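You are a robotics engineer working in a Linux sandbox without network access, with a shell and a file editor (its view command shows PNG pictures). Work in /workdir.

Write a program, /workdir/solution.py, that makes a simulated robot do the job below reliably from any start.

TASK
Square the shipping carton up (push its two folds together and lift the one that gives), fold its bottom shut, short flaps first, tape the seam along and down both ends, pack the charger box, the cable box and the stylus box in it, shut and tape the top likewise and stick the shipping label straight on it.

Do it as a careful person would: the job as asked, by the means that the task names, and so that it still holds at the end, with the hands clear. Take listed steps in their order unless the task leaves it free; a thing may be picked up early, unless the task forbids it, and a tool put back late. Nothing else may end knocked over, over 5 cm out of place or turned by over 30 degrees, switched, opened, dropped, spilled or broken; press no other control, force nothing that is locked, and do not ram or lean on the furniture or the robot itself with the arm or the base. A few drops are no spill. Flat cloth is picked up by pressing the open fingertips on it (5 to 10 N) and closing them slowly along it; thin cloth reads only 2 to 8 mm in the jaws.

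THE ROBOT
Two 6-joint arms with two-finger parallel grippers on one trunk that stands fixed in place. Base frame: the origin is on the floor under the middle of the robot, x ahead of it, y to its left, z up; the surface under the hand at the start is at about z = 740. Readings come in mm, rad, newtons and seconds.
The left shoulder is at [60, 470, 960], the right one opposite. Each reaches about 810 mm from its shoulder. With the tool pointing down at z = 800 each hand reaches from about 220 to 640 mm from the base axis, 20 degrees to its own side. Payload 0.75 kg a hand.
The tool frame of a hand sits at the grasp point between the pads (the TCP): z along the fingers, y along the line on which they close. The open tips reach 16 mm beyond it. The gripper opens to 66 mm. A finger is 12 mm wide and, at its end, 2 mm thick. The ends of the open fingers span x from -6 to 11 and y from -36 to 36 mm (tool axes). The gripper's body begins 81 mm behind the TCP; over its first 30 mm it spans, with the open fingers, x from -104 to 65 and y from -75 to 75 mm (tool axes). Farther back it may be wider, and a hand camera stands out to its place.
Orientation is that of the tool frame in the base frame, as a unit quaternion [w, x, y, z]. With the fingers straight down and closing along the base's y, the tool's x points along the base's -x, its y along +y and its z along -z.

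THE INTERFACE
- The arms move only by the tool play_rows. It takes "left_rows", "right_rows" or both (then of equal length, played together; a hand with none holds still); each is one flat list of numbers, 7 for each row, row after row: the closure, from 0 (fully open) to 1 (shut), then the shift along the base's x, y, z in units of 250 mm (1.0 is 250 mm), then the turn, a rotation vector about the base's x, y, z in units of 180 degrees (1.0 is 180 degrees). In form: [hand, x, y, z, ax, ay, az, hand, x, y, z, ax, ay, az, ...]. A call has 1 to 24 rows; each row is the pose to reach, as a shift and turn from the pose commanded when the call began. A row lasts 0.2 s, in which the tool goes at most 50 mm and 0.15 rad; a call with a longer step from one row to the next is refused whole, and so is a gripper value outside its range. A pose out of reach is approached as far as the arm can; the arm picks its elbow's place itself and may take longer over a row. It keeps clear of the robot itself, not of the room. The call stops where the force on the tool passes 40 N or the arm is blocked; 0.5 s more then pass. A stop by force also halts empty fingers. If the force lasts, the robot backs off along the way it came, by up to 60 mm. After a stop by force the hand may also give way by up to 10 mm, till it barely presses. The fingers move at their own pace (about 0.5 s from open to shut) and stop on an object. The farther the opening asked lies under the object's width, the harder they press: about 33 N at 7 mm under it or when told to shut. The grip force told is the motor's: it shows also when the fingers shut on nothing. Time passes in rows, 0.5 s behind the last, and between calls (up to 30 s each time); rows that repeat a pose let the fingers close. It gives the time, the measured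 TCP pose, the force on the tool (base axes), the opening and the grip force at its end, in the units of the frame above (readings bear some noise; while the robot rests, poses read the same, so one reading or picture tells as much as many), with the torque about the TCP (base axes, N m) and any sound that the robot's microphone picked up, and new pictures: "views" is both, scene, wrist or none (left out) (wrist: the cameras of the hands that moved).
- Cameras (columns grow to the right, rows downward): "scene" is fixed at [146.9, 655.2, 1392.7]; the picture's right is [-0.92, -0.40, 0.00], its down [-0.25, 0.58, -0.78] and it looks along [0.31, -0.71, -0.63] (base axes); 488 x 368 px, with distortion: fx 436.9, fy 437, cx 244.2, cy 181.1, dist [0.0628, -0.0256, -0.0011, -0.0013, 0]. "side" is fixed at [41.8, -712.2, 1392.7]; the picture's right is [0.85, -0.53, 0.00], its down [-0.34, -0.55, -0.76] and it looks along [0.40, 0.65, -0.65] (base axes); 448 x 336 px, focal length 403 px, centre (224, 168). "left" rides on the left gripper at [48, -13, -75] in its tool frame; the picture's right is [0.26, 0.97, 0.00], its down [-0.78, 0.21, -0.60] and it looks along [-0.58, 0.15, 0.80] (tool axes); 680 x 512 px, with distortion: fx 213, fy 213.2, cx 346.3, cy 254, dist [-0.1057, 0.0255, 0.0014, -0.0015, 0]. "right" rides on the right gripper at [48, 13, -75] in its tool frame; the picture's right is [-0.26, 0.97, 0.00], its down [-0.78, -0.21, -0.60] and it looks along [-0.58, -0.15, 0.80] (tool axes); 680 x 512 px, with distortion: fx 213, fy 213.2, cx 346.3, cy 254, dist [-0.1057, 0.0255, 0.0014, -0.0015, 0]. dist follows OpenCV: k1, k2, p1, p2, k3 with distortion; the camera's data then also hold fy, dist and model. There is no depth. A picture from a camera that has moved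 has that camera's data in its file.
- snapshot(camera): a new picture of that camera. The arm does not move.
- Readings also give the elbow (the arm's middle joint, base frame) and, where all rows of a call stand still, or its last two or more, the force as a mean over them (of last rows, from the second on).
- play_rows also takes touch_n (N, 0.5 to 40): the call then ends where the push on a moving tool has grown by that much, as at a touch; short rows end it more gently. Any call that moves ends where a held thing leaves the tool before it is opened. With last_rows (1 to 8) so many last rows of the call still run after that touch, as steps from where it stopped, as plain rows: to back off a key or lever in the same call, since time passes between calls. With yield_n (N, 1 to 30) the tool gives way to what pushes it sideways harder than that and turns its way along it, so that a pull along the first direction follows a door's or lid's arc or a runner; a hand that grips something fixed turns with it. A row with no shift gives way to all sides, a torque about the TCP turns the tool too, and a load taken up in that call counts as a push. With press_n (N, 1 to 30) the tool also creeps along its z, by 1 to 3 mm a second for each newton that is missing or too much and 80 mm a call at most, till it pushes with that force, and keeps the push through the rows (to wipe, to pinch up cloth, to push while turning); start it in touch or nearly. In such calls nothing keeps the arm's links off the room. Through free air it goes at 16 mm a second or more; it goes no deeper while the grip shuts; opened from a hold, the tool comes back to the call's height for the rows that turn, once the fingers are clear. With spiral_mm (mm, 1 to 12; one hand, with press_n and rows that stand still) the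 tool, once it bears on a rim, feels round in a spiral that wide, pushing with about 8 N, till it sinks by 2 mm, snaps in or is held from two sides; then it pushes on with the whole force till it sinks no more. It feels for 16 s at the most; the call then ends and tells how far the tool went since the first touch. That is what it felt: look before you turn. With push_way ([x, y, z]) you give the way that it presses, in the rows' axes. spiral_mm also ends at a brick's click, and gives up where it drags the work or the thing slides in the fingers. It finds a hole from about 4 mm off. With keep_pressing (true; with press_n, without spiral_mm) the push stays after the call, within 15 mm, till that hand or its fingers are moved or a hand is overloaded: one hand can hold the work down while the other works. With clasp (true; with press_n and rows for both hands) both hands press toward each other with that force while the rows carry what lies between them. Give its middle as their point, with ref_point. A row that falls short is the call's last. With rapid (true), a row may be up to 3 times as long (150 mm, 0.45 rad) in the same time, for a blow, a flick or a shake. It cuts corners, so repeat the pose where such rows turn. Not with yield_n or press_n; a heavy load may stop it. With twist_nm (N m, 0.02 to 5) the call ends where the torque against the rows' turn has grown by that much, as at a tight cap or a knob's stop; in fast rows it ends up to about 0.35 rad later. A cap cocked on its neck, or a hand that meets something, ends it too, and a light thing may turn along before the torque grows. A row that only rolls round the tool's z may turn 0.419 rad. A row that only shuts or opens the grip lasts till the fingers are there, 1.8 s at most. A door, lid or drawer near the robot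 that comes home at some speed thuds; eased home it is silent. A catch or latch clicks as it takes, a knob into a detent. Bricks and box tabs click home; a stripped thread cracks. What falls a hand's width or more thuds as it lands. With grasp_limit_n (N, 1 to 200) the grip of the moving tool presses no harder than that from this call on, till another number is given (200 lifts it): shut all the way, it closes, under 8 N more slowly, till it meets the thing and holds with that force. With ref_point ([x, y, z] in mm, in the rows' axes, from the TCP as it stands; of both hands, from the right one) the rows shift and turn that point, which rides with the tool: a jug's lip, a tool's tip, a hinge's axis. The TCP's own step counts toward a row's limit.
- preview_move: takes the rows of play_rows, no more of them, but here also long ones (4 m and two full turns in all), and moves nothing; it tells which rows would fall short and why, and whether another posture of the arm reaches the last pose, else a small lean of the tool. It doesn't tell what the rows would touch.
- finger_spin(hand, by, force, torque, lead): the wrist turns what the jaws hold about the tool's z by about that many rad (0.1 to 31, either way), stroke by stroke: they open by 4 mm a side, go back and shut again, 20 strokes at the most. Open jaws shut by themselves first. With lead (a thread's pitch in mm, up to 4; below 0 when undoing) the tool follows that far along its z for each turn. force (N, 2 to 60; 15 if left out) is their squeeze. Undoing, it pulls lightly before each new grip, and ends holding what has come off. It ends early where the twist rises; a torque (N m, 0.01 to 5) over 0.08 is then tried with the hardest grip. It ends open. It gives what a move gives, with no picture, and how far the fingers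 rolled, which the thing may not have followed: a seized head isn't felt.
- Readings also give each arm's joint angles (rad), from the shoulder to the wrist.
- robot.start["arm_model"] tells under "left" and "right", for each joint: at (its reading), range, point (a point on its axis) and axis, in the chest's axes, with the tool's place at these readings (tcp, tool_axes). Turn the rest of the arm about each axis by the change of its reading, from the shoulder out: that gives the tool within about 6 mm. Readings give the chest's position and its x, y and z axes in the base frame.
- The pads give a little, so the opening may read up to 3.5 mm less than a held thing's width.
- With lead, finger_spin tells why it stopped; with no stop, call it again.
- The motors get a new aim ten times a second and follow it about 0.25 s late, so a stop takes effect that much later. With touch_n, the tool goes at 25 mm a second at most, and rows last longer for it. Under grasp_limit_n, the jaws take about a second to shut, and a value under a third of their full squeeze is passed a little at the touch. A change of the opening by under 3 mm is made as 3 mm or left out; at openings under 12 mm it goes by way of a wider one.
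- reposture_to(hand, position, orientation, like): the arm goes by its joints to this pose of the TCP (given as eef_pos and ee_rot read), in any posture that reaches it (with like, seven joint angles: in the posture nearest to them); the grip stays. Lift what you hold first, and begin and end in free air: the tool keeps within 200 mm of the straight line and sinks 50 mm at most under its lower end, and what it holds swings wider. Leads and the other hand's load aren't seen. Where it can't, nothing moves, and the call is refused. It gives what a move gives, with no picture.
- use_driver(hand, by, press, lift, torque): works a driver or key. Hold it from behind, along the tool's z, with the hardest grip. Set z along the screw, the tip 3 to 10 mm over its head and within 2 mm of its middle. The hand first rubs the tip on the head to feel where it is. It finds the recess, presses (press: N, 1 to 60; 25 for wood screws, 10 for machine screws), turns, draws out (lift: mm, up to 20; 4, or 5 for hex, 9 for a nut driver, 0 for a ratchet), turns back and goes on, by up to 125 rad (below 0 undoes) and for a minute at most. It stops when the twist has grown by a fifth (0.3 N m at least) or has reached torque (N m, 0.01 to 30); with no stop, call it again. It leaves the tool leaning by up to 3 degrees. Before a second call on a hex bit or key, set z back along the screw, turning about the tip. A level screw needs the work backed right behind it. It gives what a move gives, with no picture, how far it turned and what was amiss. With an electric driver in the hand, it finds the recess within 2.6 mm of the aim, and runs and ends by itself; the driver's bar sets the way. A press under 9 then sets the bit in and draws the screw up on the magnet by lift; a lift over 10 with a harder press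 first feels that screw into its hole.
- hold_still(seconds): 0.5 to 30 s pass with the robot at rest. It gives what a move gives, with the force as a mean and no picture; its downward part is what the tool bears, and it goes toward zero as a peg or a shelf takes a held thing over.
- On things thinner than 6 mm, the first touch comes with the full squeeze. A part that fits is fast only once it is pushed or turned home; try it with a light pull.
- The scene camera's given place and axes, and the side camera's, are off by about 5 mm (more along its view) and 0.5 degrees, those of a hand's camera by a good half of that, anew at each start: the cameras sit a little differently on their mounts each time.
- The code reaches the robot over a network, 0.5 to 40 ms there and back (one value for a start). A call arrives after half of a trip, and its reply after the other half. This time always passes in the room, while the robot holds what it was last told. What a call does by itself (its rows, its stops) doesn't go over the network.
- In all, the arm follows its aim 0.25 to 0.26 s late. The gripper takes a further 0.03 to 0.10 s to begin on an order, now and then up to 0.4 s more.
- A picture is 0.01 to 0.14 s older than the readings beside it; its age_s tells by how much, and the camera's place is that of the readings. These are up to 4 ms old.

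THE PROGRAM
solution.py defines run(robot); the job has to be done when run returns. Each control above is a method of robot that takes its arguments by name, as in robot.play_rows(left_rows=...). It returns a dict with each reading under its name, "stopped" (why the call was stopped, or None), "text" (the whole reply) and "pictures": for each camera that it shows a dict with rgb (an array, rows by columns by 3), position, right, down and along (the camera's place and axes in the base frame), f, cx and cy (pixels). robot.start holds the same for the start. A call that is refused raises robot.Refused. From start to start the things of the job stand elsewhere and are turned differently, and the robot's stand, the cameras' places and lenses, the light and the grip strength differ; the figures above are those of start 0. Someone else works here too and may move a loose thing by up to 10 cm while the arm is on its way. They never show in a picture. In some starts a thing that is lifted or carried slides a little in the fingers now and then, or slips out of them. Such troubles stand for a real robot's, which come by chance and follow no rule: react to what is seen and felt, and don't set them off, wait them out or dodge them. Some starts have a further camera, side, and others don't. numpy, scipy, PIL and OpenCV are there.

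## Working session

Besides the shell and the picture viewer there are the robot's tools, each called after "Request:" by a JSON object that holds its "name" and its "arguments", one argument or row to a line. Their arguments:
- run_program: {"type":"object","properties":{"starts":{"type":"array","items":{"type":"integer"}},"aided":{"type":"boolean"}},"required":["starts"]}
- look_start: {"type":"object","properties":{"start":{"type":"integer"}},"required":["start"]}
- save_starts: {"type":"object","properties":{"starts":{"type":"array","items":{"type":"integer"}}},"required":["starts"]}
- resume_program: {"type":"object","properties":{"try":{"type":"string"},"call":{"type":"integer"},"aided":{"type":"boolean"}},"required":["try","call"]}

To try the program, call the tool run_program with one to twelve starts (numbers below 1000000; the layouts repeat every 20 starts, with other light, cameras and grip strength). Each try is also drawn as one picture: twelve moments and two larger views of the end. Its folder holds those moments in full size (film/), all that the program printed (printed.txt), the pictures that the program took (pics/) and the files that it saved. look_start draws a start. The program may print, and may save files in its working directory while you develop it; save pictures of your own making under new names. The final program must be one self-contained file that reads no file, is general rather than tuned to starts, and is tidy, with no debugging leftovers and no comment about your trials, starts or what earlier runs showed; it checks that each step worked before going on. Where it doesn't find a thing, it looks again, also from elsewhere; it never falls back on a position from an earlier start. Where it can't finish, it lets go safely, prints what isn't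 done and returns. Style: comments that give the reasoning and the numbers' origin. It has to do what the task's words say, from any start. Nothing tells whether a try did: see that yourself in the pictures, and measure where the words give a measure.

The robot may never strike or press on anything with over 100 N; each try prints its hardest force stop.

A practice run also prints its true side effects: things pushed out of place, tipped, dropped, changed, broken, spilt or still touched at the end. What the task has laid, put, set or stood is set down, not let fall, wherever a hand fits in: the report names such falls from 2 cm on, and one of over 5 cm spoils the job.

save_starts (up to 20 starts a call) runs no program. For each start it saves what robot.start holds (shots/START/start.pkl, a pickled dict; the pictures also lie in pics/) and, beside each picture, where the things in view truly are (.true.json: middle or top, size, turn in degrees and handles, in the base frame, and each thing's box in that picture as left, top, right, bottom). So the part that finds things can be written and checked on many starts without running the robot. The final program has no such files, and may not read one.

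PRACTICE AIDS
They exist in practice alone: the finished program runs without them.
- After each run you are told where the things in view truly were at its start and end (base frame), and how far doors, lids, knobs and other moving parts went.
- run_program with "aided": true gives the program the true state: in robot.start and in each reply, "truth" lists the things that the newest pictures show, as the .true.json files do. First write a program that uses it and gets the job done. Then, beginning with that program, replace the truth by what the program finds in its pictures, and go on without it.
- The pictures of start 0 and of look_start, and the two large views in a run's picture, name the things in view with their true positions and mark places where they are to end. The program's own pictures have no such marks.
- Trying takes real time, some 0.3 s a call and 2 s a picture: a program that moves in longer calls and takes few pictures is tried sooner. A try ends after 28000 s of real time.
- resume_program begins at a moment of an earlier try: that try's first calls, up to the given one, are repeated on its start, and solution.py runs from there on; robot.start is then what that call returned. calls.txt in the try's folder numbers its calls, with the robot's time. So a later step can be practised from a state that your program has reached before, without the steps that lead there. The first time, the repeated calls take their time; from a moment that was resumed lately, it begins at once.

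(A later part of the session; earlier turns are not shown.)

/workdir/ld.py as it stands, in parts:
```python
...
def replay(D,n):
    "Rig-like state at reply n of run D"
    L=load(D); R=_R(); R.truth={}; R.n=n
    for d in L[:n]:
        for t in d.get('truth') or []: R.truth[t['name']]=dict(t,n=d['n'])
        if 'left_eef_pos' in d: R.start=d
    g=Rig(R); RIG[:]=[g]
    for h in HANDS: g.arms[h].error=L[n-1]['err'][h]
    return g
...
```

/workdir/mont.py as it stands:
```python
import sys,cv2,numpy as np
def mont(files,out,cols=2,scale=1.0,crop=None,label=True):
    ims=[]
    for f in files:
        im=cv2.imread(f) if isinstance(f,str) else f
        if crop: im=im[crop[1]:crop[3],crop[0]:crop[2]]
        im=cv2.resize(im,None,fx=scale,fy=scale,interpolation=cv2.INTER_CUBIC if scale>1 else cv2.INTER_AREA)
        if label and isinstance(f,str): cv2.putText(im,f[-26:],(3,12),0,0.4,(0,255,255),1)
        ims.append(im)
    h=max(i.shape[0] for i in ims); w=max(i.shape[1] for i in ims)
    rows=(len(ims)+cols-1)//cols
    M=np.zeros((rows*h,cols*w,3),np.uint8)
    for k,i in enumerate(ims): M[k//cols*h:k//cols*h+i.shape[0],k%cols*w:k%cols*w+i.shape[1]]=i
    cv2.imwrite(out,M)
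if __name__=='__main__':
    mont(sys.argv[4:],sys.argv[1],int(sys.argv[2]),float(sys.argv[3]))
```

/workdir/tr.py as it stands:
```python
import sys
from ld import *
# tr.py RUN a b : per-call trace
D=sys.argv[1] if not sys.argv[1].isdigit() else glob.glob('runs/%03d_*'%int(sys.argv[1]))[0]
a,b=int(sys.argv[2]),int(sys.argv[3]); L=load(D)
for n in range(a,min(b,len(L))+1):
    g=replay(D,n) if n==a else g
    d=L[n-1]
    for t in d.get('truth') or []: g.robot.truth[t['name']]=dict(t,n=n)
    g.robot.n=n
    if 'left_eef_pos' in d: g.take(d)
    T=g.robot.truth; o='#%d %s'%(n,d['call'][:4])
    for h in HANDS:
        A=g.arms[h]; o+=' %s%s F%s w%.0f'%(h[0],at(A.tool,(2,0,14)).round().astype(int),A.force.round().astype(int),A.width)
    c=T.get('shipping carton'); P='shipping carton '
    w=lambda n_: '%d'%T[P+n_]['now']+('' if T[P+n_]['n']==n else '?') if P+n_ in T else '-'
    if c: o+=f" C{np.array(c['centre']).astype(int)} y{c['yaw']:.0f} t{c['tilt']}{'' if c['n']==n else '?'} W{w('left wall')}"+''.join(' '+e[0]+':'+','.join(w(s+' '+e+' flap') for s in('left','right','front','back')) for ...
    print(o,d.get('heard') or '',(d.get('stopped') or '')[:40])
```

Request:
{"name": "run_program", "arguments": {
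  "starts": [1,3,4,5,6,8],
  "aided": true
}}

```text
start 1: the program ran to its end; ended at 531 s after 259 calls; force stops 0; side effects: none; picture: runs/088_start1/film.png
truly, at the start (base frame, mm): shipping carton middle [321.0, -224.0, 742.0], turned -91.0 degrees; charger box middle [348.0, -23.0, 758.0], turned -114.0 degrees; shipping carton inside top [276.0, -223.0, 818.0], turned -91.0 degrees; cable box middle [455.0, 173.0, 752.0], turned 0.0 degrees; stylus box middle [251.0, 68.0, 751.0], turned -93.0 degrees; shipping label middle [526.0, 45.0, 815.0], turned -124.0 degrees; shipping carton back wall middle [317.0, -374.0, 751.0], turned to 178.0 degrees (shut 90.0, open 0.0); shipping carton back top flap middle [406.0, -376.0, 751.0], turned to 0.0 degrees (shut 90.0, open 0.0); shipping carton right wall middle [317.0, -410.0, 744.0], turned to 2.0 degrees (shut 90.0, open 0.0); shipping carton back bottom flap middle [229.0, -372.0, 751.0], turned to 0.0 degrees (shut 90.0, open 0.0); shipping carton right top flap middle [402.0, -411.0, 744.0], turned to -0.0 degrees (shut 90.0, open 0.0); shipping carton front top flap middle [410.0, -227.0, 742.0], turned to 0.0 degrees (shut 90.0, open 0.0); shipping carton left wall middle [322.0, -189.0, 748.0], turned to 2.0 degrees (shut 90.0, open 0.0); shipping carton right bottom flap middle [232.0, -407.0, 744.0], turned to -0.0 degrees (shut 90.0, open 0.0); shipping carton left top flap middle [407.0, -191.0, 748.0], turned to 0.0 degrees (shut 90.0, open 0.0); shipping carton front bottom flap middle [232.0, -222.0, 742.0], turned to 0.0 degrees (shut 90.0, open 0.0)
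truly, at the end (base frame, mm): shipping carton middle [311.0, -233.0, 866.0], turned -86.0 degrees; charger box middle [306.0, 198.0, 758.0], turned 180.0 degrees; shipping carton inside top [388.0, -228.0, 911.0], turned -86.0 degrees; cable box middle [455.0, 173.0, 752.0], turned 0.0 degrees; stylus box middle [310.0, 260.0, 751.0], turned -1.0 degrees; shipping label middle [526.0, 45.0, 815.0], turned -124.0 degrees; shipping carton right bottom flap middle [394.0, -305.0, 912.0], turned to 91.2 degrees (shut 90.0, open 0.0); shipping carton left bottom flap middle [381.0, -158.0, 912.0], turned to 91.7 degrees (shut 90.0, open 0.0); shipping carton right wall middle [395.0, -343.0, 866.0], turned to 87.4 degrees (shut 90.0, open 0.0); shipping carton back bottom flap middle [435.0, -232.0, 941.0], turned to 51.3 degrees (shut 90.0, open 0.0); shipping carton front bottom flap middle [341.0, -231.0, 941.0], turned to 51.4 degrees (shut 90.0, open 0.0); shipping carton left wall middle [380.0, -120.0, 866.0], turned to 87.4 degrees (shut 90.0, open 0.0); shipping carton back wall middle [465.0, -230.0, 866.0], turned to 92.6 degrees (shut 90.0, open 0.0); shipping carton right top flap middle [395.0, -343.0, 782.0], turned to 0.0 degrees (shut 90.0, open 0.0); shipping carton left top flap middle [380.0, -120.0, 782.0], turned to 0.0 degrees (shut 90.0, open 0.0); label feeder middle [548.0, 31.0, 777.0], turned -124.0 degrees
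truly, parts that move: shipping carton back wall turns from 90 (shut) to 0 (open) degrees: 178 at the start, 45 to 178 on the way, 92.6 at the end; shipping carton back top flap turns from 90 (shut) to 0 (open) degrees: 0 at the start, -0.1 to 4.7 on the way, 1 at the end; shipping carton right wall turns from 90 (shut) to 0 (open) degrees: 2 at the start, 2 to 135 on the way, 87.4 at the end; shipping carton back bottom flap turns from 90 (shut) to 0 (open) degrees: 0 at the start, -1.9 to 90.3 on the way, 51.3 at the end; shipping carton right top flap turns from 90 (shut) to 0 (open) degrees: -0 at the start, -0 to -0 on the way, 0 at the end; shipping carton front top flap turns from 90 (shut) to 0 (open) degrees: 0 at the start, 0 to 7.5 on the way, 1.1 at the end; shipping carton left wall turns from 90 (shut) to 0 (open) degrees: 2 at the start, 2 to 135 on the way, 87.4 at the end; shipping carton right bottom flap turns from 90 (shut) to 0 (open) degrees: -0 at the start, -0 to 150.7 on the way, 91.2 at the end

start 3: the program ran to its end; ended at 611 s after 291 calls; force stops 1, the hardest at 40 N; side effects: none; picture: runs/088_start3/film.png
truly, at the start (base frame, mm): charger box middle [494.0, -3.0, 758.0], turned -95.0 degrees; shipping carton inside top [410.0, -166.0, 818.0], turned -109.0 degrees; cable box middle [555.0, 233.0, 752.0], turned 54.0 degrees; stylus box middle [392.0, 132.0, 751.0], turned -102.0 degrees; shipping label middle [624.0, 64.0, 815.0], turned -88.0 degrees; shipping carton left bottom flap middle [383.0, -120.0, 748.0], turned to 0.0 degrees (shut 90.0, open 0.0); shipping carton front bottom flap middle [368.0, -152.0, 742.0], turned to 0.0 degrees (shut 90.0, open 0.0); shipping carton back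 bottom flap middle [320.0, -294.0, 751.0], turned to 0.0 degrees (shut 90.0, open 0.0); shipping carton left wall middle [463.0, -147.0, 748.0], turned to 2.0 degrees (shut 90.0, open 0.0); shipping carton right bottom flap middle [313.0, -329.0, 744.0], turned to -0.0 degrees (shut 90.0, open 0.0); shipping carton back wall middle [404.0, -322.0, 751.0], turned to 178.0 degrees (shut 90.0, open 0.0); shipping carton right wall middle [393.0, -356.0, 744.0], turned to 2.0 degrees (shut 90.0, open 0.0); shipping carton left top flap middle [544.0, -174.0, 748.0], turned to 0.0 degrees (shut 90.0, open 0.0); shipping carton front top flap middle [536.0, -209.0, 742.0], turned to 0.0 degrees (shut 90.0, open 0.0); shipping carton back top flap middle [489.0, -351.0, 751.0], turned to 0.0 degrees (shut 90.0, open 0.0); shipping carton right top flap middle [474.0, -383.0, 744.0], turned to -0.0 degrees (shut 90.0, open 0.0)
truly, at the end (base frame, mm): shipping carton middle [325.0, -226.0, 866.0], turned -78.0 degrees; charger box middle [403.0, 183.0, 758.0], turned -179.0 degrees; shipping carton inside top [400.0, -210.0, 911.0], turned -78.0 degrees; cable box middle [555.0, 233.0, 752.0], turned 54.0 degrees; stylus box middle [409.0, 262.0, 751.0], turned 1.0 degrees; shipping label middle [624.0, 64.0, 815.0], turned -88.0 degrees; shipping carton right bottom flap middle [417.0, -284.0, 913.0], turned to 90.9 degrees (shut 90.0, open 0.0); shipping carton left bottom flap middle [383.0, -141.0, 913.0], turned to 90.9 degrees (shut 90.0, open 0.0); shipping carton right wall middle [424.0, -322.0, 866.0], turned to 87.4 degrees (shut 90.0, open 0.0); shipping carton left wall middle [377.0, -103.0, 866.0], turned to 87.4 degrees (shut 90.0, open 0.0); shipping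 carton front bottom flap middle [354.0, -219.0, 941.0], turned to 51.4 degrees (shut 90.0, open 0.0); shipping carton back bottom flap middle [447.0, -206.0, 941.0], turned to 51.3 degrees (shut 90.0, open 0.0); shipping carton back wall middle [476.0, -200.0, 866.0], turned to 92.6 degrees (shut 90.0, open 0.0); shipping carton right top flap middle [424.0, -322.0, 782.0], turned to -0.3 degrees (shut 90.0, open 0.0); shipping carton left top flap middle [377.0, -104.0, 782.0], turned to 0.2 degrees (shut 90.0, open 0.0); red tape gun middle [554.0, -613.0, 769.0], turned 27.0 degrees
truly, parts that move: shipping carton left bottom flap turns from 90 (shut) to 0 (open) degrees: 0 at the start, 0 to 150 on the way, 90.9 at the end; shipping carton front bottom flap turns from 90 (shut) to 0 (open) degrees: 0 at the start, 0 to 90.3 on the way, 51.4 at the end; shipping carton back bottom flap turns from 90 (shut) to 0 (open) degrees: 0 at the start, -33 to 90.4 on the way, 51.3 at the end; shipping carton left wall turns from 90 (shut) to 0 (open) degrees: 2 at the start, 2 to 135 on the way, 87.4 at the end; shipping carton right bottom flap turns from 90 (shut) to 0 (open) degrees: -0 at the start, -0 to 150.1 on the way, 90.9 at the end; shipping carton back wall turns from 90 (shut) to 0 (open) degrees: 178 at the start, 45 to 178 on the way, 92.6 at the end; shipping carton right wall turns from 90 (shut) to 0 (open) degrees: 2 at the start, 2 to 135 on the way, 87.4 at the end; shipping carton left top flap turns from 90 (shut) to 0 (open) degrees: 0 at the start, 0 to 0.2 on the way, 0.2 at the end

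start 4: the program ran to its end; ended at 666 s after 337 calls; force stops 1, the hardest at 40 N; side effects: none; picture: runs/088_start4/film.png
truly, at the start (base frame, mm): shipping carton middle [375.0, -175.0, 742.0], turned -90.0 degrees; charger box middle [357.0, 4.0, 758.0], turned -106.0 degrees; shipping carton inside top [330.0, -175.0, 818.0], turned -90.0 degrees; cable box middle [392.0, 135.0, 752.0], turned 107.0 degrees; stylus box middle [252.0, 113.0, 751.0], turned -85.0 degrees; shipping label middle [485.0, 95.0, 815.0], turned -90.0 degrees; shipping carton back wall middle [375.0, -325.0, 751.0], turned to 178.0 degrees (shut 90.0, open 0.0); shipping carton back top flap middle [464.0, -325.0, 751.0], turned to 0.0 degrees (shut 90.0, open 0.0); shipping carton right wall middle [375.0, -360.0, 744.0], turned to 2.0 degrees (shut 90.0, open 0.0); shipping carton right top flap middle [460.0, -360.0, 744.0], turned to -0.0 degrees (shut 90.0, open 0.0); label feeder middle [511.0, 95.0, 777.0], turned -90.0 degrees; shipping carton back bottom flap middle [286.0, -325.0, 751.0], turned to 0.0 degrees (shut 90.0, open 0.0); shipping carton front top flap middle [464.0, -175.0, 742.0], turned to 0.0 degrees (shut 90.0, open 0.0); shipping carton left wall middle [375.0, -140.0, 748.0], turned to 2.0 degrees (shut 90.0, open 0.0); shipping carton right bottom flap middle [290.0, -360.0, 744.0], turned to -0.0 degrees (shut 90.0, open 0.0); shipping carton left top flap middle [460.0, -140.0, 748.0], turned to 0.0 degrees (shut 90.0, open 0.0)
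truly, at the end (base frame, mm): shipping carton middle [307.0, -233.0, 866.0], turned -82.0 degrees; charger box middle [320.0, 258.0, 758.0], turned 180.0 degrees; shipping carton inside top [382.0, -221.0, 911.0], turned -82.0 degrees; cable box middle [392.0, 135.0, 752.0], turned 107.0 degrees; stylus box middle [252.0, 113.0, 751.0], turned -85.0 degrees; shipping label middle [485.0, 95.0, 815.0], turned -90.0 degrees; shipping carton right bottom flap middle [395.0, -297.0, 913.0], turned to 91.0 degrees (shut 90.0, open 0.0); shipping carton left bottom flap middle [371.0, -152.0, 913.0], turned to 90.7 degrees (shut 90.0, open 0.0); shipping carton right wall middle [399.0, -335.0, 866.0], turned to 87.7 degrees (shut 90.0, open 0.0); shipping carton left wall middle [367.0, -114.0, 866.0], turned to 87.7 degrees (shut 90.0, open 0.0); shipping carton front bottom flap middle [337.0, -228.0, 940.0], turned to 52.9 degrees (shut 90.0, open 0.0); shipping carton back bottom flap middle [430.0, -220.0, 941.0], turned to 51.3 degrees (shut 90.0, open 0.0); shipping carton back wall middle [459.0, -216.0, 866.0], turned to 92.3 degrees (shut 90.0, open 0.0); shipping carton right top flap middle [399.0, -335.0, 782.0], turned to 0.3 degrees (shut 90.0, open 0.0); shipping carton left top flap middle [367.0, -114.0, 782.0], turned to 0.2 degrees (shut 90.0, open 0.0); label feeder middle [511.0, 95.0, 777.0], turned -90.0 degrees
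truly, parts that move: shipping carton back wall turns from 90 (shut) to 0 (open) degrees: 178 at the start, 45 to 178 on the way, 92.3 at the end; shipping carton back top flap turns from 90 (shut) to 0 (open) degrees: 0 at the start, -0.1 to 7.4 on the way, 1.2 at the end; shipping carton right wall turns from 90 (shut) to 0 (open) degrees: 2 at the start, 2 to 135 on the way, 87.7 at the end; shipping carton right top flap turns from 90 (shut) to 0 (open) degrees: -0 at the start, -0 to 0.5 on the way, 0.3 at the end; shipping carton back bottom flap turns from 90 (shut) to 0 (open) degrees: 0 at the start, -2.4 to 90.3 on the way, 51.3 at the end; shipping carton front top flap turns from 90 (shut) to 0 (open) degrees: 0 at the start, 0 to 15.5 on the way, 4.3 at the end; shipping carton left wall turns from 90 (shut) to 0 (open) degrees: 2 at the start, 2 to 135 on the way, 87.7 at the end; shipping carton right bottom flap turns from 90 (shut) to 0 (open) degrees: -0 at the start, -0 to 150.8 on the way, 91 at the end

start 5: the program ran to its end; ended at 515 s after 294 calls; force stops 0; side effects: none; picture: runs/088_start5/film.png
truly, at the start (base frame, mm): shipping carton middle [434.0, -181.0, 742.0], turned -67.0 degrees; charger box middle [431.0, 33.0, 758.0], turned 176.0 degrees; shipping carton inside top [393.0, -198.0, 818.0], turned -67.0 degrees; cable box middle [444.0, 169.0, 752.0], turned 11.0 degrees; stylus box middle [314.0, 58.0, 751.0], turned -107.0 degrees; shipping label middle [597.0, 64.0, 815.0], turned -62.0 degrees; shipping carton left wall middle [420.0, -148.0, 748.0], turned to 2.0 degrees (shut 90.0, open 0.0); shipping carton left bottom flap middle [342.0, -181.0, 748.0], turned to 0.0 degrees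 (shut 90.0, open 0.0); shipping carton front bottom flap middle [352.0, -215.0, 742.0], turned to 0.0 degrees (shut 90.0, open 0.0); shipping carton left top flap middle [499.0, -115.0, 748.0], turned to 0.0 degrees (shut 90.0, open 0.0); shipping carton back bottom flap middle [410.0, -353.0, 751.0], turned to 0.0 degrees (shut 90.0, open 0.0); label feeder middle [620.0, 77.0, 777.0], turned -62.0 degrees; shipping carton back wall middle [492.0, -319.0, 751.0], turned to 178.0 degrees (shut 90.0, open 0.0); shipping carton front top flap middle [516.0, -146.0, 742.0], turned to 0.0 degrees (shut 90.0, open 0.0); shipping carton back top flap middle [574.0, -284.0, 751.0], turned to 0.0 degrees (shut 90.0, open 0.0); red tape gun middle [422.0, -557.0, 769.0], turned 7.0 degrees
truly, at the end (base frame, mm): shipping carton middle [377.0, -16.0, 742.0], turned -65.0 degrees; charger box middle [319.0, 206.0, 758.0], turned -178.0 degrees; shipping carton inside top [337.0, -35.0, 818.0], turned -65.0 degrees; cable box middle [444.0, 169.0, 752.0], turned 11.0 degrees; stylus box middle [364.0, 267.0, 751.0], turned 2.0 degrees; shipping label middle [597.0, 64.0, 815.0], turned -62.0 degrees; shipping carton back bottom flap middle [346.0, -160.0, 839.0], turned to 0.0 degrees (shut 90.0, open 0.0); shipping carton right bottom flap middle [371.0, -206.0, 789.0], turned to 0.1 degrees (shut 90.0, open 0.0); shipping carton back wall middle [427.0, -123.0, 839.0], turned to 141.7 degrees (shut 90.0, open 0.0); red tape gun middle [422.0, -557.0, 769.0], turned 7.0 degrees; shipping carton back top flap middle [507.0, -85.0, 839.0], turned to 0.1 degrees (shut 90.0, open 0.0)
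truly, parts that move: shipping carton left wall turns from 90 (shut) to 0 (open) degrees: 2 at the start, 2 to 95.4 on the way, 38.3 at the end; shipping carton left bottom flap turns from 90 (shut) to 0 (open) degrees: 0 at the start, 0 to 0.1 on the way, 0.1 at the end; shipping carton front bottom flap turns from 90 (shut) to 0 (open) degrees: 0 at the start, 0 to 0.4 on the way, 0.3 at the end; shipping carton left top flap turns from 90 (shut) to 0 (open) degrees: 0 at the start, 0 to 0.2 on the way, 0.2 at the end; shipping carton back bottom flap turns from 90 (shut) to 0 (open) degrees: 0 at the start, 0 to 0 on the way, 0 at the end; shipping carton back wall turns from 90 (shut) to 0 (open) degrees: 178 at the start, 84.6 to 178 on the way, 141.7 at the end; shipping carton front top flap turns from 90 (shut) to 0 (open) degrees: 0 at the start, 0 to 1 on the way, 1 at the end; shipping carton back top flap turns from 90 (shut) to 0 (open) degrees: 0 at the start, 0 to 0.1 on the way, 0.1 at the end
GAVE UP at squaring the carton

start 6: the program ran to its end; ended at 573 s after 306 calls; force stops 0; side effects: none; picture: runs/088_start6/film.png
truly, at the start (base frame, mm): charger box middle [461.0, -119.0, 758.0], turned -162.0 degrees; shipping carton inside top [430.0, -275.0, 818.0], turned -90.0 degrees; cable box middle [495.0, 139.0, 752.0], turned 20.0 degrees; stylus box middle [425.0, 32.0, 751.0], turned 161.0 degrees; shipping label middle [585.0, -5.0, 815.0], turned -90.0 degrees; shipping carton front bottom flap middle [386.0, -275.0, 742.0], turned to 0.0 degrees (shut 90.0, open 0.0); shipping carton left bottom flap middle [390.0, -240.0, 748.0], turned to 0.0 degrees (shut 90.0, open 0.0); shipping carton back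 bottom flap middle [386.0, -425.0, 751.0], turned to 0.0 degrees (shut 90.0, open 0.0); shipping carton left wall middle [475.0, -240.0, 748.0], turned to 2.0 degrees (shut 90.0, open 0.0); shipping carton back wall middle [475.0, -425.0, 751.0], turned to 178.0 degrees (shut 90.0, open 0.0); shipping carton left top flap middle [560.0, -240.0, 748.0], turned to 0.0 degrees (shut 90.0, open 0.0); shipping carton front top flap middle [564.0, -275.0, 742.0], turned to 0.0 degrees (shut 90.0, open 0.0); shipping carton back top flap middle [564.0, -425.0, 751.0], turned to 0.0 degrees (shut 90.0, open 0.0); label feeder middle [611.0, -5.0, 777.0], turned -90.0 degrees; red tape gun middle [499.0, -686.0, 769.0], turned 10.0 degrees
truly, at the end (base frame, mm): shipping carton middle [322.0, -236.0, 866.0], turned -81.0 degrees; charger box middle [408.0, 176.0, 758.0], turned -135.0 degrees; shipping carton inside top [398.0, -224.0, 911.0], turned -81.0 degrees; cable box middle [495.0, 139.0, 752.0], turned 20.0 degrees; stylus box middle [436.0, 257.0, 751.0], turned -180.0 degrees; shipping label middle [585.0, -5.0, 815.0], turned -90.0 degrees; shipping carton right bottom flap middle [411.0, -300.0, 911.0], turned to 92.7 degrees (shut 90.0, open 0.0); shipping carton left bottom flap middle [386.0, -155.0, 913.0], turned to 91.1 degrees (shut 90.0, open 0.0); shipping carton right wall middle [415.0, -338.0, 866.0], turned to 87.4 degrees (shut 90.0, open 0.0); shipping carton front bottom flap middle [352.0, -231.0, 941.0], turned to 51.5 degrees (shut 90.0, open 0.0); shipping carton left wall middle [382.0, -117.0, 866.0], turned to 87.4 degrees (shut 90.0, open 0.0); shipping carton back bottom flap middle [445.0, -224.0, 941.0], turned to 51.3 degrees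 (shut 90.0, open 0.0); shipping carton back wall middle [475.0, -219.0, 866.0], turned to 92.6 degrees (shut 90.0, open 0.0); shipping carton right top flap middle [415.0, -338.0, 782.0], turned to 0.0 degrees (shut 90.0, open 0.0); shipping carton left top flap middle [382.0, -117.0, 782.0], turned to 0.0 degrees (shut 90.0, open 0.0); label feeder middle [611.0, -5.0, 777.0], turned -90.0 degrees
truly, parts that move: shipping carton front bottom flap turns from 90 (shut) to 0 (open) degrees: 0 at the start, 0 to 90.3 on the way, 51.5 at the end; shipping carton left bottom flap turns from 90 (shut) to 0 (open) degrees: 0 at the start, 0 to 150.2 on the way, 91.1 at the end; shipping carton back bottom flap turns from 90 (shut) to 0 (open) degrees: 0 at the start, -2.3 to 90.4 on the way, 51.3 at the end; shipping carton left wall turns from 90 (shut) to 0 (open) degrees: 2 at the start, 2 to 135 on the way, 87.4 at the end; shipping carton back wall turns from 90 (shut) to 0 (open) degrees: 178 at the start, 45 to 178 on the way, 92.6 at the end; shipping carton left top flap turns from 90 (shut) to 0 (open) degrees: 0 at the start, 0 to 0 on the way, 0 at the end; shipping carton front top flap turns from 90 (shut) to 0 (open) degrees: 0 at the start, -0.2 to 11.7 on the way, 0.7 at the end; shipping carton back top flap turns from 90 (shut) to 0 (open) degrees: 0 at the start, -0.1 to 4.4 on the way, 1.9 at the end

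start 8: the program ran to its end; ended at 556 s after 270 calls; force stops 0; side effects: none; picture: runs/088_start8/film.png
truly, at the start (base frame, mm): shipping carton middle [317.0, -161.0, 742.0], turned -65.0 degrees; charger box middle [313.0, 25.0, 758.0], turned -87.0 degrees; shipping carton inside top [277.0, -180.0, 818.0], turned -65.0 degrees; cable box middle [230.0, 209.0, 752.0], turned -72.0 degrees; stylus box middle [270.0, 110.0, 751.0], turned 10.0 degrees; shipping label middle [470.0, 54.0, 815.0], turned -70.0 degrees; shipping carton back top flap middle [461.0, -260.0, 751.0], turned to 0.0 degrees (shut 90.0, open 0.0); shipping carton back wall middle [380.0, -297.0, 751.0], turned to 178.0 degrees (shut 90.0, open 0.0); leaflet middle [633.0, -243.0, 873.0], turned -88.0 degrees; shipping carton front top flap middle [398.0, -124.0, 742.0], turned to 0.0 degrees (shut 90.0, open 0.0); shipping carton back bottom flap middle [299.0, -335.0, 751.0], turned to 0.0 degrees (shut 90.0, open 0.0); shipping carton left top flap middle [380.0, -94.0, 748.0], turned to 0.0 degrees (shut 90.0, open 0.0); shipping carton left wall middle [303.0, -129.0, 748.0], turned to 2.0 degrees (shut 90.0, open 0.0); shipping carton front bottom flap middle [237.0, -199.0, 742.0], turned to 0.0 degrees (shut 90.0, open 0.0); shipping carton left bottom flap middle [225.0, -165.0, 748.0], turned to 0.0 degrees (shut 90.0, open 0.0); label feeder middle [494.0, 63.0, 777.0], turned -70.0 degrees
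truly, at the end (base frame, mm): shipping carton middle [303.0, -230.0, 866.0], turned -79.0 degrees; charger box middle [296.0, 263.0, 758.0], turned -90.0 degrees; shipping carton inside top [379.0, -216.0, 911.0], turned -79.0 degrees; cable box middle [230.0, 209.0, 752.0], turned -72.0 degrees; stylus box middle [270.0, 110.0, 751.0], turned 10.0 degrees; shipping label middle [470.0, 54.0, 815.0], turned -70.0 degrees; shipping carton right bottom flap middle [393.0, -289.0, 912.0], turned to 91.2 degrees (shut 90.0, open 0.0); shipping carton left bottom flap middle [365.0, -144.0, 913.0], turned to 90.6 degrees (shut 90.0, open 0.0); shipping carton right wall middle [400.0, -326.0, 866.0], turned to 89.2 degrees (shut 90.0, open 0.0); shipping carton left wall middle [359.0, -107.0, 866.0], turned to 89.2 degrees (shut 90.0, open 0.0); shipping carton front bottom flap middle [333.0, -224.0, 941.0], turned to 51.5 degrees (shut 90.0, open 0.0); shipping carton back bottom flap middle [426.0, -209.0, 941.0], turned to 51.3 degrees (shut 90.0, open 0.0); shipping carton back wall middle [455.0, -203.0, 866.0], turned to 90.8 degrees (shut 90.0, open 0.0); shipping carton right top flap middle [399.0, -327.0, 782.0], turned to -0.0 degrees (shut 90.0, open 0.0); red tape gun middle [350.0, -584.0, 769.0], turned 32.0 degrees; shipping carton left top flap middle [359.0, -107.0, 782.0], turned to 0.4 degrees (shut 90.0, open 0.0)
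truly, parts that move: shipping carton back top flap turns from 90 (shut) to 0 (open) degrees: 0 at the start, 0 to 6 on the way, 1.4 at the end; shipping carton back wall turns from 90 (shut) to 0 (open) degrees: 178 at the start, 45 to 178 on the way, 90.8 at the end; shipping carton front top flap turns from 90 (shut) to 0 (open) degrees: 0 at the start, 0 to 7.1 on the way, 1.8 at the end; shipping carton back bottom flap turns from 90 (shut) to 0 (open) degrees: 0 at the start, -3.2 to 90.3 on the way, 51.3 at the end; shipping carton left top flap turns from 90 (shut) to 0 (open) degrees: 0 at the start, 0 to 0.4 on the way, 0.4 at the end; shipping carton left wall turns from 90 (shut) to 0 (open) degrees: 2 at the start, 2 to 135 on the way, 89.2 at the end; shipping carton front bottom flap turns from 90 (shut) to 0 (open) degrees: 0 at the start, 0 to 90.4 on the way, 51.5 at the end; shipping carton left bottom flap turns from 90 (shut) to 0 (open) degrees: 0 at the start, 0 to 149.7 on the way, 90.6 at the end
```

```bash
cd /workdir; for s in 5 3 4; do ./oo runs/088_start$s | sed -n '/== 1/,/== 2/p' | grep -v "sight_box\|carry\|find_box" | cut -c1-200; done
```

```text
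== 1 squaring the carton
site [ 385. -212.] flat [ 461.7 -258. ] 21.92458057291434 place [ 460. -230.] 21.92458057291434 8.710513721351028
#111 sight_flat err -4 -7 -0.9
   flat [ 462.4 -258. ] 22.1
  #124 SLID shipping carton [435.0, -180.0, 742.0] -67.0 -> [438.0, -158.0, 742.0] -67.0 since 123
#131 sight_flat err -5 -7 -1.0
   flat [ 460.  -226.4] 22.0
   pushed [   3.5 -147.9   11. ] up 0.0 apart 327.8 inward 52
#149  l[398 -48 753] e[3 0 7] F[-11  19  15] w0 r[ 514 -341  781] e[  8 -12   2] F[17 -7 10] w66 C [ 435 -156  746] y-68 t2 wall 2,2? b:0,0?,0,0 t:0,0?,0,0
   pushed [  -0.1 -143.1   11.5] up 8.7 apart 324.2 inward 52
#169  l[398 -47 754] e[2 1 7] F[-4  5 -2] w0 r[ 509 -338  781] e[ 3 -8 -6] F[16 -4  5] w66 C [ 435 -155  746] y-68 t2 wall 2,2? b:0,0?,0,0 t:0,0?,0,0
   pushed [  -8.9 -187.5    7. ] up 13.9 apart 371.3 inward 27
#188  l[400 -43 753] e[4 5 7] F[-7 14  2] w0 r[ 519 -381  776] e[  3 -29 -16] F[ 22 -18  -5] w66 C [ 434 -152  745] y-70 t2 wall 2,2? b:0,0?,0,0 t:0,0?,0,0
   lifted [  -0.2 -174.9   66.5] apart 364.6 inward 20
#190 23 l[400 -43 753] e[5 5 7] F[-7 12  2] w0 r[ 522 -369  838] e[  7 -19   4] F[  0 -11  -3] w66 C [ 436 -151  745] y-68 t2 wall 26,2? b:0,0?,0,0 t:0,0?,0,0
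#191 90 l[404 -41 754] e[9 6 7] F[ 0  4 -1] w0 r[ 479 -257  932] e[  8 -14   7] F[17 -8  3] w66 C [ 440 -154  747] y-70 t3 wall 91,2? b:0,0?,0,0 t:0,0?,0,0
#194 134 l[338  97 880] e[ 0  3 -2] F[ 5 -6 -4] w0 r[ 431 -136  878] e[2 1 1] F[-8 -5  1] w66 C [409 -78 742] y-63 t0 wall 37,2? b:0,0?,0,0 t:0,0?,0,0
#201 sight_carton [ 437. -139.  788.] y26 err [ 1 -8  0  0  0 -1] skew -53 (-53) [-1  1  3  3] ([0 0 0 0])
#212 90 l[358  19 753] e[ 0 -2  7] F[-7 13 12] w0 r[ 459 -172  932] e[ 3 -3  7] F[9 0 2] w66 C [413 -87 743] y-62 t1 wall 95,95 b:0,0,0?,0 t:0,0,0,0
  #213 SLID shipping carton [413.0, -87.0, 743.0] -62.0 -> [377.0, -16.0, 742.0] -65.0 since 212
#215 134 l[290 162 884] e[0 3 2] F[ 2 -7 -6] w0 r[406 -65 877] e[1 1 0] F[-8 -8  1] w66 C [377 -16 742] y-65 t0 wall 38,38 b:0,0?,0,0 t:0,0,1,0
#223 sight_carton [402. -75. 791.] y24 err [ 0 -6  1  0  0 -1] skew -50 (-52) [2 3 1 1] ([0 0 1 0])
Trouble with squaring the carton: it found no way there; nothing moved.
#228 TROUBLE Refused('it found no way there; nothing moved') work_at:2371 square:2328 open_up:1648 move:459 line:395 play:365 send:382 reposture:491 f:2398 call:68 _answer:54
#228  l[322  88 781] e[ 0  0 34] F[-4  7  6] w0 r[ 388 -357 1066] e[-1 -1  0] F[ 4  0 -1] w66 C [377 -16 742] y-65 t0 wall 38,38 b:0,0?,0,0 t:0,0?,1,0
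#240 sight_carton [403. -76. 790.] y24 err [ 1 -6  0  0  0 -1] skew -52 (-52) [0 1 2 4] ([0 0 2 0])
Trouble with squaring the carton: it found no way there; nothing moved.
#245 TROUBLE Refused('it found no way there; nothing moved') work_at:2371 square:2328 open_up:1648 move:459 line:395 play:365 send:382 reposture:491 f:2398 call:68 _answer:54
#245  l[322  88 781] e[ 0  0 34] F[-3  7  7] w0 r[ 376 -337 1035] e[ 0 -1 -4] F[-2 -1  3] w66 C [377 -16 742] y-65 t0 wall 38,38 b:0,0,0,0 t:0,0?,1,0
#257 sight_carton [403. -76. 790.] y24 err [ 1 -6  0  0  0 -1] skew -51 (-52) [0 1 3 4] ([0 0 3 0])
Trouble with squaring the carton: it found no way there; nothing moved.
#262 TROUBLE Refused('it found no way there; nothing moved') work_at:2371 square:2328 open_up:1648 move:459 line:395 play:365 send:382 reposture:491 f:2398 call:68 _answer:54
#262  l[321  89 780] e[-1  0 33] F[-3  7  5] w0 r[ 378 -337 1035] e[ 1 -1 -2] F[-1  0  3] w66 C [377 -16 742] y-65 t0 wall 38,38 b:0,0,0,0 t:0,0?,1,0
#274 sight_carton [403. -76. 790.] y24 err [ 1 -6  0  0  0 -1] skew -51 (-52) [0 1 1 5] ([0 0 1 0])
Trouble with squaring the carton: it found no way there; nothing moved.
#279 TROUBLE Refused('it found no way there; nothing moved') work_at:2371 square:2328 open_up:1648 move:459 line:395 play:365 send:382 reposture:491 f:2398 call:68 _answer:54
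#279  l[320  90 781] e[-2  1 34] F[-3  6  7] w0 r[ 378 -338 1034] e[ 1 -1 -4] F[-1  0  3] w66 C [377 -16 742] y-65 t0 wall 38,38 b:0,0,0,0 t:0,0?,1,0
   cpu 62 t 515 GAVE UP at squaring the carton
== 1 squaring the carton
site [ 398. -212.] flat [ 424.8 -253.6] -18.880404464408574 place [ 410. -270.] -10.0 8.223840044602131
#107 sight_flat err -2 -3 0.2
   flat [ 425.  -253.4] -18.8
  #113 SLID shipping carton [452.0, -180.0, 742.0] -109.0 -> [440.0, -194.0, 742.0] -101.0 since 112
#118 sight_flat err -3 -4 -0.5
   flat [ 422.2 -270.8] -11.5
   pushed [   1.6 -179.4    6. ] up 0.0 apart 370.0 inward 27
#135  l[465 -76 750] e[12  7  5] F[-6 18 10] w0 r[ 397 -426  775] e[ -2 -20  -3] F[ -7 -23   9] w66 C [ 447 -192  744] y-102 t1 wall 2,2 b:0,0,0,0 t:0,0,0?,0
   lifted [   3.2 -166.3   62.7] apart 363.6 inward 20
#137 23 l[466 -75 750] e[13  8  4] F[-6 16 10] w0 r[ 400 -416  834] e[  1 -12   0] F[ -4 -10  -5] w66 C [ 448 -191  744] y-102 t1 wall 24,24 b:0,0,0,0 t:0,0,0?,0
#138 90 l[466 -75 750] e[13  7  4] F[5 2 0] w0 r[ 425 -293  930] e[ 3 -2  5] F[-8 -4  6] w66 C [ 446 -193  745] y-102 t2 wall 92,92 b:0,0,0,0 t:0,0,0?,0
Trouble with squaring the carton: a move lies out of the arm's reach.
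#138 TROUBLE Failed("a move lies out of the arm's reach") work_at:2371 square:2328 open_up:1659 move:459 line:394
#138  l[466 -75 750] e[13  7  4] F[5 2 0] w0 r[ 425 -293  930] e[ 3 -2  5] F[-8 -4  6] w66 C [ 446 -193  745] y-102 t2 wall 92,92 b:0,0,0,0 t:0,0,0?,0
  #143 SLID shipping carton [440.0, -200.0, 742.0] -101.0 -> [441.0, -217.0, 742.0] -103.0 since 142
#154 sight_carton [ 423. -281.  784.] y-13 err [-4 -2  0  0  0  0] skew -57 (-58) [1 0 2 0] ([0 0 2 0])
#166 90 l[ 466 -100  750] e[10  5  5] F[-7 15  8] w0 r[ 422 -316  930] e[ 2 -2  5] F[-11  -6   9] w65 C [ 443 -217  743] y-102 t1 wall 92,92 b:0,0,0,0 t:0,0,0?,0
#169 134 l[487  45 879] e[-3  1 -3] F[ 9 -7 -5] w0 r[ 446 -201  879] e[1 1 2] F[-6 -4  3] w66 C [ 443 -217  742] y-102 t0 wall 135,135 b:0,0,0,0 t:0,0,0?,0
#176 sight_carton [ 435. -234.  818.] y-12 err [-3 -2  0  0  0  0] skew -8 (-9) [0 0 2 0] ([0 0 2 0])
   cpu 38 t 382 saved at 176
== 2 standing it up
== 1 squaring the carton
site [ 385. -212.] flat [ 377.3 -246.6] 0.3845366548791812 place [ 370. -250.] -10.0 3.1809494819339648
#93 sight_flat err 2 3 0.4
   flat [ 377.2 -246.6] 0.4
  #97 SLID shipping carton [375.0, -175.0, 742.0] -90.0 -> [391.0, -169.0, 742.0] -104.0 since 96
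#102 sight_flat err 1 4 0.2
   flat [ 375.1 -238.7] -13.8
#110 sight_flat err 3 4 0.8
   flat [ 374.6 -243.4] -11.2
#128 sight_flat err 1 4 0.3
   flat [ 370.6 -247.9] -10.7
   pushed [  -4.3 -172.     8.7] up 9.9 apart 371.7 inward 32
#149  l[424 -46 751] e[25 14  5] F[-1 22 13] w0 r[ 343 -395  778] e[ -6 -16 -11] F[ -6 -25  -2] w66 C [ 397 -168  742] y-105 t0 wall 2,2 b:0,0,0,0 t:0,0,0?,0
   lifted [   3.  -159.9   61.4] apart 365.4 inward 25
#151 23 l[425 -46 751] e[26 14  5] F[ 1 20 12] w0 r[ 351 -387  833] e[  1 -11  -1] F[ -7 -13  -5] w66 C [ 400 -168  742] y-104 t0 wall 22,22 b:0,0,0,0 t:0,0,0?,0
#152 90 l[420 -48 752] e[21 11  5] F[12  3  0] w0 r[ 373 -273  930] e[ 3 -4  5] F[-12 -12  11] w65 C [ 395 -173  743] y-104 t0 wall 88,88 b:0,0,0,0 t:0,0,0?,0
#155 134 l[425  92 881] e[-2  1 -1] F[ 6 -6 -6] w0 r[ 393 -154  879] e[1 2 2] F[-6 -4  3] w66 C [ 386 -178  742] y-101 t0 wall 135,135 b:0,0,0?,0 t:0?,0,0,0
#165 sight_carton [ 384. -189.  818.] y-11 err [2 3 0 0 0 0] skew -9 (-9) [-2  0 -4  1] ([ 0  0 -4  0])
   cpu 13 t 332 saved at 165
== 2 standing it up
```

```bash
cd /workdir && python3 tr.py runs/088_start5 133 150 | cut -c1-125; grep -n "approach\|STOP" runs/088_start5/out.txt | sed -n '5,12p' | cut -c1-120; grep -h STOP runs/088_start[34]/out.txt | grep -v "held thing"; for s in 1 6 8; do grep -h "pushed \[\|lifted\|^#... \(23\|90\|134\) " runs/088_start$s/out.txt | cut -c1-150; done
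```

```text
47:   approach right 0 of 2 gap 104 [ 0.1  0.6  1.2  0.7  1.6 -0.4]
53:   approach left 6 of 12 gap 8 [ 1.1  0.3  2.2  1.  -0.2 -2.5]
54:  #228 left hand out of reach, approached as far as the arm can: row 3 (row 3: the arm would meet the robot's body; s
58:  #231 left hand out of reach, approached as far as the arm can: row 1 (row 1: the arm would meet the robot's body; s
61:   approach left 6 of 12 gap 8 [ 1.1  0.3  2.2  1.  -0.2 -2.5]
62:  #245 left hand out of reach, approached as far as the arm can: row 3 (row 3: the arm would meet the robot's body; s
66:  #248 left hand out of reach, approached as far as the arm can: row 1 (row 1: the arm would meet the robot's body; s
69:   approach left 6 of 12 gap 8 [ 1.1  0.3  2.2  1.  -0.2 -2.5]
  #185 STOP stopped in row 6 (right hand): the force on the tool passed its limit at 40 N (the readings are from after the stop); the commanded pose is now the measured one
  #283 STOP stopped in row 13 (right hand): the force on the tool passed its limit at 40 N (the readings are from after the stop); the commanded pose is now the measured one
   pushed [   2.7 -184.5    6.4] up 0.0 apart 366.9 inward 17
   lifted [   4.8 -172.    64.4] apart 359.9 inward 10
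#133 23 l[ 325 -105  752] e[3 1 5] F[-7 21 14] w0 r[ 319 -450  836] e[ 4 -7  2] F[ 0 -7 -6] w66 C [ 323 -225  743] y-91 t1 wall 24,24 b:0,0,0?,0 t:0,0
#134 90 l[ 326 -103  752] e[4 2 5] F[ 6 -3  2] w0 r[ 319 -324  930] e[ 2 -6  4] F[ -3 -14  17] w66 C [ 324 -226  744] y-91 t1 wall 91,91 b:0,0,0?,0 t:
#137 134 l[323  51 879] e[-3  3 -4] F[ 5 -7 -5] w0 r[ 323 -202  879] e[3 1 3] F[-6 -6  4] w66 C [ 324 -224  742] y-91 t0 wall 135,135 b:0,0,0?,0 t:0,0
   pushed [  -4.2 -187.    11.4] up 12.9 apart 370.1 inward 17
   lifted [   5.8 -181.7   68.1] apart 371.1 inward 20
#165 23 l[ 413 -141  750] e[5 2 4] F[-14  25  14] w0 r[ 417 -498  839] e[  5 -26   5] F[  9 -26  -1] w66 C [ 414 -267  762] y-90 t9 wall 2,2? b:0,0?,0
   pushed [  -4.3 -173.8   12.8] up 13.5 apart 369.4 inward 32
   lifted [   2.7 -161.3   66.1] apart 362.1 inward 25
#184 23 l[ 431 -129  753] e[23 14  7] F[-4 17  1] w0 r[ 415 -478  837] e[  2 -12   3] F[ -3 -10  -4] w66 C [ 427 -256  745] y-93 t2 wall 25,2? b:0,0?,
#185 90 l[ 418 -138  753] e[9 4 8] F[ 5 -4 -2] w0 r[ 414 -356  932] e[2 0 7] F[ 3 -2 12] w65 C [ 417 -267  746] y-91 t2 wall 95,2? b:0,0?,0,0 t:0,0?,0
#188 134 l[408  12 882] e[0 1 0] F[ 6 -8 -6] w0 r[ 413 -241  881] e[1 1 4] F[-7 -3  5] w66 C [ 416 -266  742] y-91 t0 wall 135,2? b:0,0?,0,0 t:0,0?,0,
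   pushed [  -0.8 -181.9    9.5] up 7.4 apart 371.7 inward 17
   lifted [   3.1 -169.    62.3] apart 364.9 inward 10
#145 23 l[388 -95 753] e[18  6  7] F[-3 18 11] w0 r[ 321 -437  834] e[ 2 -5  0] F[-2 -5 -8] w66 C [ 362 -210  742] y-102 t0 wall 23,2? b:0,0?,0,0 t:0,
#146 90 l[387 -94 753] e[17  6  7] F[9 4 2] w0 r[ 348 -317  930] e[ 6 -8  5] F[-12 -19  14] w66 C [ 361 -215  743] y-101 t1 wall 91,2? b:0,0?,0,0 t:0,
#149 134 l[400  53 883] e[2 2 0] F[ 6 -6 -6] w0 r[ 367 -196  880] e[4 1 3] F[-7 -6  4] w66 C [ 356 -212  742] y-101 t0 wall 135,2? b:0,0?,0,0 t:0,0?,0Traceback (most recent call last):
  File "/workdir/tr.py", line 7, in <module>
    g=replay(D,n) if n==a else g
      ~~~~~~^^^^^
  File "/workdir/ld.py", line 38, in replay
    g=Rig(R); RIG[:]=[g]
  File "/workdir/src/20_motion.py", line 167, in __init__
    self.fixed = {name: View(picture).camera for name, picture in robot.start["pictures"].items() if name not in HANDS}
                                                                  ~~~~~~~~~~~^^^^^^^^^^^^
KeyError: 'pictures'
```

```bash
cd /workdir && sed -i "s/if 'left_eef_pos' in d: R.start=d/if 'left_eef_pos' in d: R.start=dict(d,pictures={})/" ld.py && python3 tr.py runs/088_start5 135 150 | cut -c1-122; echo; python3 tr.py runs/088_start3 184 185 | cut -c1-150;  python3 tr.py runs/088_start4 282 283 | cut -c1-150; grep -B4 -A3 "40 N" runs/088_start[34]/out.txt | cut -c17-170
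```

```text
#135 play l[393 -51 743] F[-8 13 12] w0 r[ 443 -229 1061] F[ 4  2 -2] w66 C[ 433 -151  742] y-67 t0 W2 b:0,0?,0,0 t:0,0?,0
#136 play l[393 -51 743] F[-7 11 11] w0 r[ 525 -385  837] F[ 4 -1  5] w66 C[ 433 -152  742] y-67 t0 W2 b:0,0?,0,0 t:0,0?,0
#137 play l[393 -52 743] F[-7  9  9] w0 r[ 527 -384  836] F[5 0 4] w66 C[ 433 -152  742] y-67 t0 W2 b:0,0?,0,0 t:0,0?,0,0 
#138 play l[396 -56 743] F[-10  14  10] w0 r[ 523 -377  767] F[ 7 -2  7] w66 C[ 435 -155  746] y-68 t2 W2 b:0,0?,0,0 t:0,0
#139 play l[396 -56 743] F[-10  13  10] w0 r[ 523 -377  767] F[13 -6 10] w65 C[ 435 -155  746] y-68 t2 W2 b:0,0?,0,0 t:0,0
#140 play l[396 -57 743] F[-14  22  15] w0 r[ 523 -376  767] F[16 -7  9] w66 C[ 435 -155  746] y-68 t2 W2 b:0,0?,0,0 t:0,0
#141 play l[396 -57 743] F[-14  22  16] w0 r[ 523 -376  767] F[16 -9  7] w66 C[ 435 -155  746] y-68 t2 W2 b:0,0?,0,0 t:0,0
#142 play l[396 -57 743] F[-14  22  16] w0 r[ 523 -376  766] F[ 20 -12   6] w66 C[ 435 -155  746] y-68 t2 W2 b:0,0?,0,0 t:
#143 play l[396 -57 743] F[-11  19  14] w0 r[ 522 -369  767] F[ 11 -12  12] w66 C[ 435 -156  746] y-68 t2 W2 b:0,0?,0,0 t:
#144 play l[396 -57 743] F[-13  18  14] w0 r[ 519 -359  768] F[17 -7  9] w66 C[ 435 -156  746] y-68 t2 W2 b:0,0?,0,0 t:0,0
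#145 play l[396 -57 743] F[-12  18  14] w0 r[ 516 -353  768] F[17 -8  8] w66 C[ 435 -156  746] y-68 t2 W2 b:0,0?,0,0 t:0,0
#146 play l[397 -57 743] F[-11  20  14] w0 r[ 515 -349  768] F[15 -8  8] w66 C[ 435 -156  746] y-68 t2 W2 b:0,0?,0,0 t:0,0
#147 play l[397 -57 743] F[-11  19  16] w0 r[ 514 -345  768] F[16 -7  8] w66 C[ 435 -156  746] y-68 t2 W2 b:0,0?,0,0 t:0,0
#148 play l[397 -57 743] F[-12  19  15] w0 r[ 512 -340  768] F[16 -7 10] w66 C[ 435 -156  746] y-68 t2 W2 b:0,0?,0,0 t:0,0
#149 play l[397 -58 743] F[-11  19  15] w0 r[ 510 -335  768] F[17 -7 10] w66 C[ 435 -156  746] y-68 t2 W2 b:0,0?,0,0 t:0,0
#150 play l[396 -57 743] F[  9 -13  -5] w0 r[ 523 -377  768] F[-3 -2  6] w66 C[ 437 -159  746] y-68 t2 W2 b:0,0?,0,0 t:0,0

#184 play l[ 304  377 1093] F[ 3 -1  1] w0 r[ 462 -216 1023] F[-12  -7  14] w4 C[ 389 -223  830] y-87 t50 W91 b:0,0,0,-33 t:0,0,0?,0  
#185 play l[ 303  377 1093] F[-3  2 -4] w0 r[ 474 -209 1025] F[-19  -8  -9] w3 C[ 332 -231  892] y-81 t79 W89 b:0,0,0,-17 t:0,0,0?,0  stopped in row 6
#282 play l[ 290 -180  904] F[ 0 -3  4] w0 r[ 466 -161  967] F[18  5  1] w0 C[ 301 -228  866] y-82 t90 W87 b:90,91,51,1 t:0,0?,5,0  
#283 play l[ 256 -190  893] F[-1  2 -1] w0 r[ 417 -173  949] F[-4 -1  0] w0 C[ 275 -237  857] y-86 t75 W92 b:90,91,51,3 t:0,0?,12,0  stopped in row 13
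out.txt-#176 sight_carton [ 435. -234.  818.] y-12 err [-3 -2  0  0  0  0] skew -8 (-9) [0 0 2 0] ([0 0 2 0])
out.txt-   cpu 38 t 382 saved at 176
out.txt-== 2 standing it up
out.txt-   approach right 5 of 8 gap 15 [ 1.5  0.3  2.5 -1.5  1.3  1.1]
out.txt:  #185 STOP stopped in row 6 (right hand): the force on the tool passed its limit at 40 N (the readings are from after the stop); the commanded po
out.txt:Trouble with standing it up: a move was stopped (stopped in row 6 (right hand): the force on the tool passed its limit at 40 N (the readings are f
out.txt:#185 TROUBLE Failed('a move was stopped (stopped in row 6 (right hand): the force on the tool passed its limit at 40 N (the readings are from afte
out.txt-#185  l[ 304  378 1107] e[0 0 0] F[-3  2 -4] w0 r[ 476 -210 1039] e[-1  0  0] F[-19  -8  -9] w3 C [ 332 -231  892] y-81 t79 wall 89,89 b:0,0,0,-17
out.txt-   carton share 0.81
out.txt-#196 sight_carton [ 420. -213.  866.] y-3 err [-3 -2  0  0  0  0] skew -3 (-4) [-16   1   1   3] ([-18   0   0   0])

out.txt-   carton share 0.79
out.txt-#275 sight_carton [ 379. -216.  866.] y9 err [1 4 0 0 0 0] skew -3 (-3) [ 3 91 50 90] ([ 1 91 51 91])
out.txt-   approach left 0 of 16 gap 69 [ 1.4  0.7  1.  -0.7  0.7  0.9]
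out.txt-   approach right 1 of 36 gap 122 [ 0.3  0.5  1.2  0.8  1.5 -0. ]
out.txt:  #283 STOP stopped in row 13 (right hand): the force on the tool passed its limit at 40 N (the readings are from after the stop); the commanded p
out.txt:Trouble with folding the bottom shut: a move was stopped (stopped in row 13 (right hand): the force on the tool passed its limit at 40 N (the read
out.txt:#283 TROUBLE Failed('a move was stopped (stopped in row 13 (right hand): the force on the tool passed its limit at 40 N (the readings are from aft
out.txt-#283  l[ 250 -182  903] e[0 0 0] F[-1  2 -1] w0 r[ 421 -183  959] e[0 0 0] F[-4 -1  0] w0 C [ 275 -237  857] y-86 t75 wall 92,92 b:90,91,51,3 t:0,
out.txt-   carton share 0.81
out.txt-#298 sight_carton [ 384. -230.  866.] y0 err [1 3 0 0 0 0] skew -2 (-2) [ 3 90 51 91] ([ 1 91 51 91])
```

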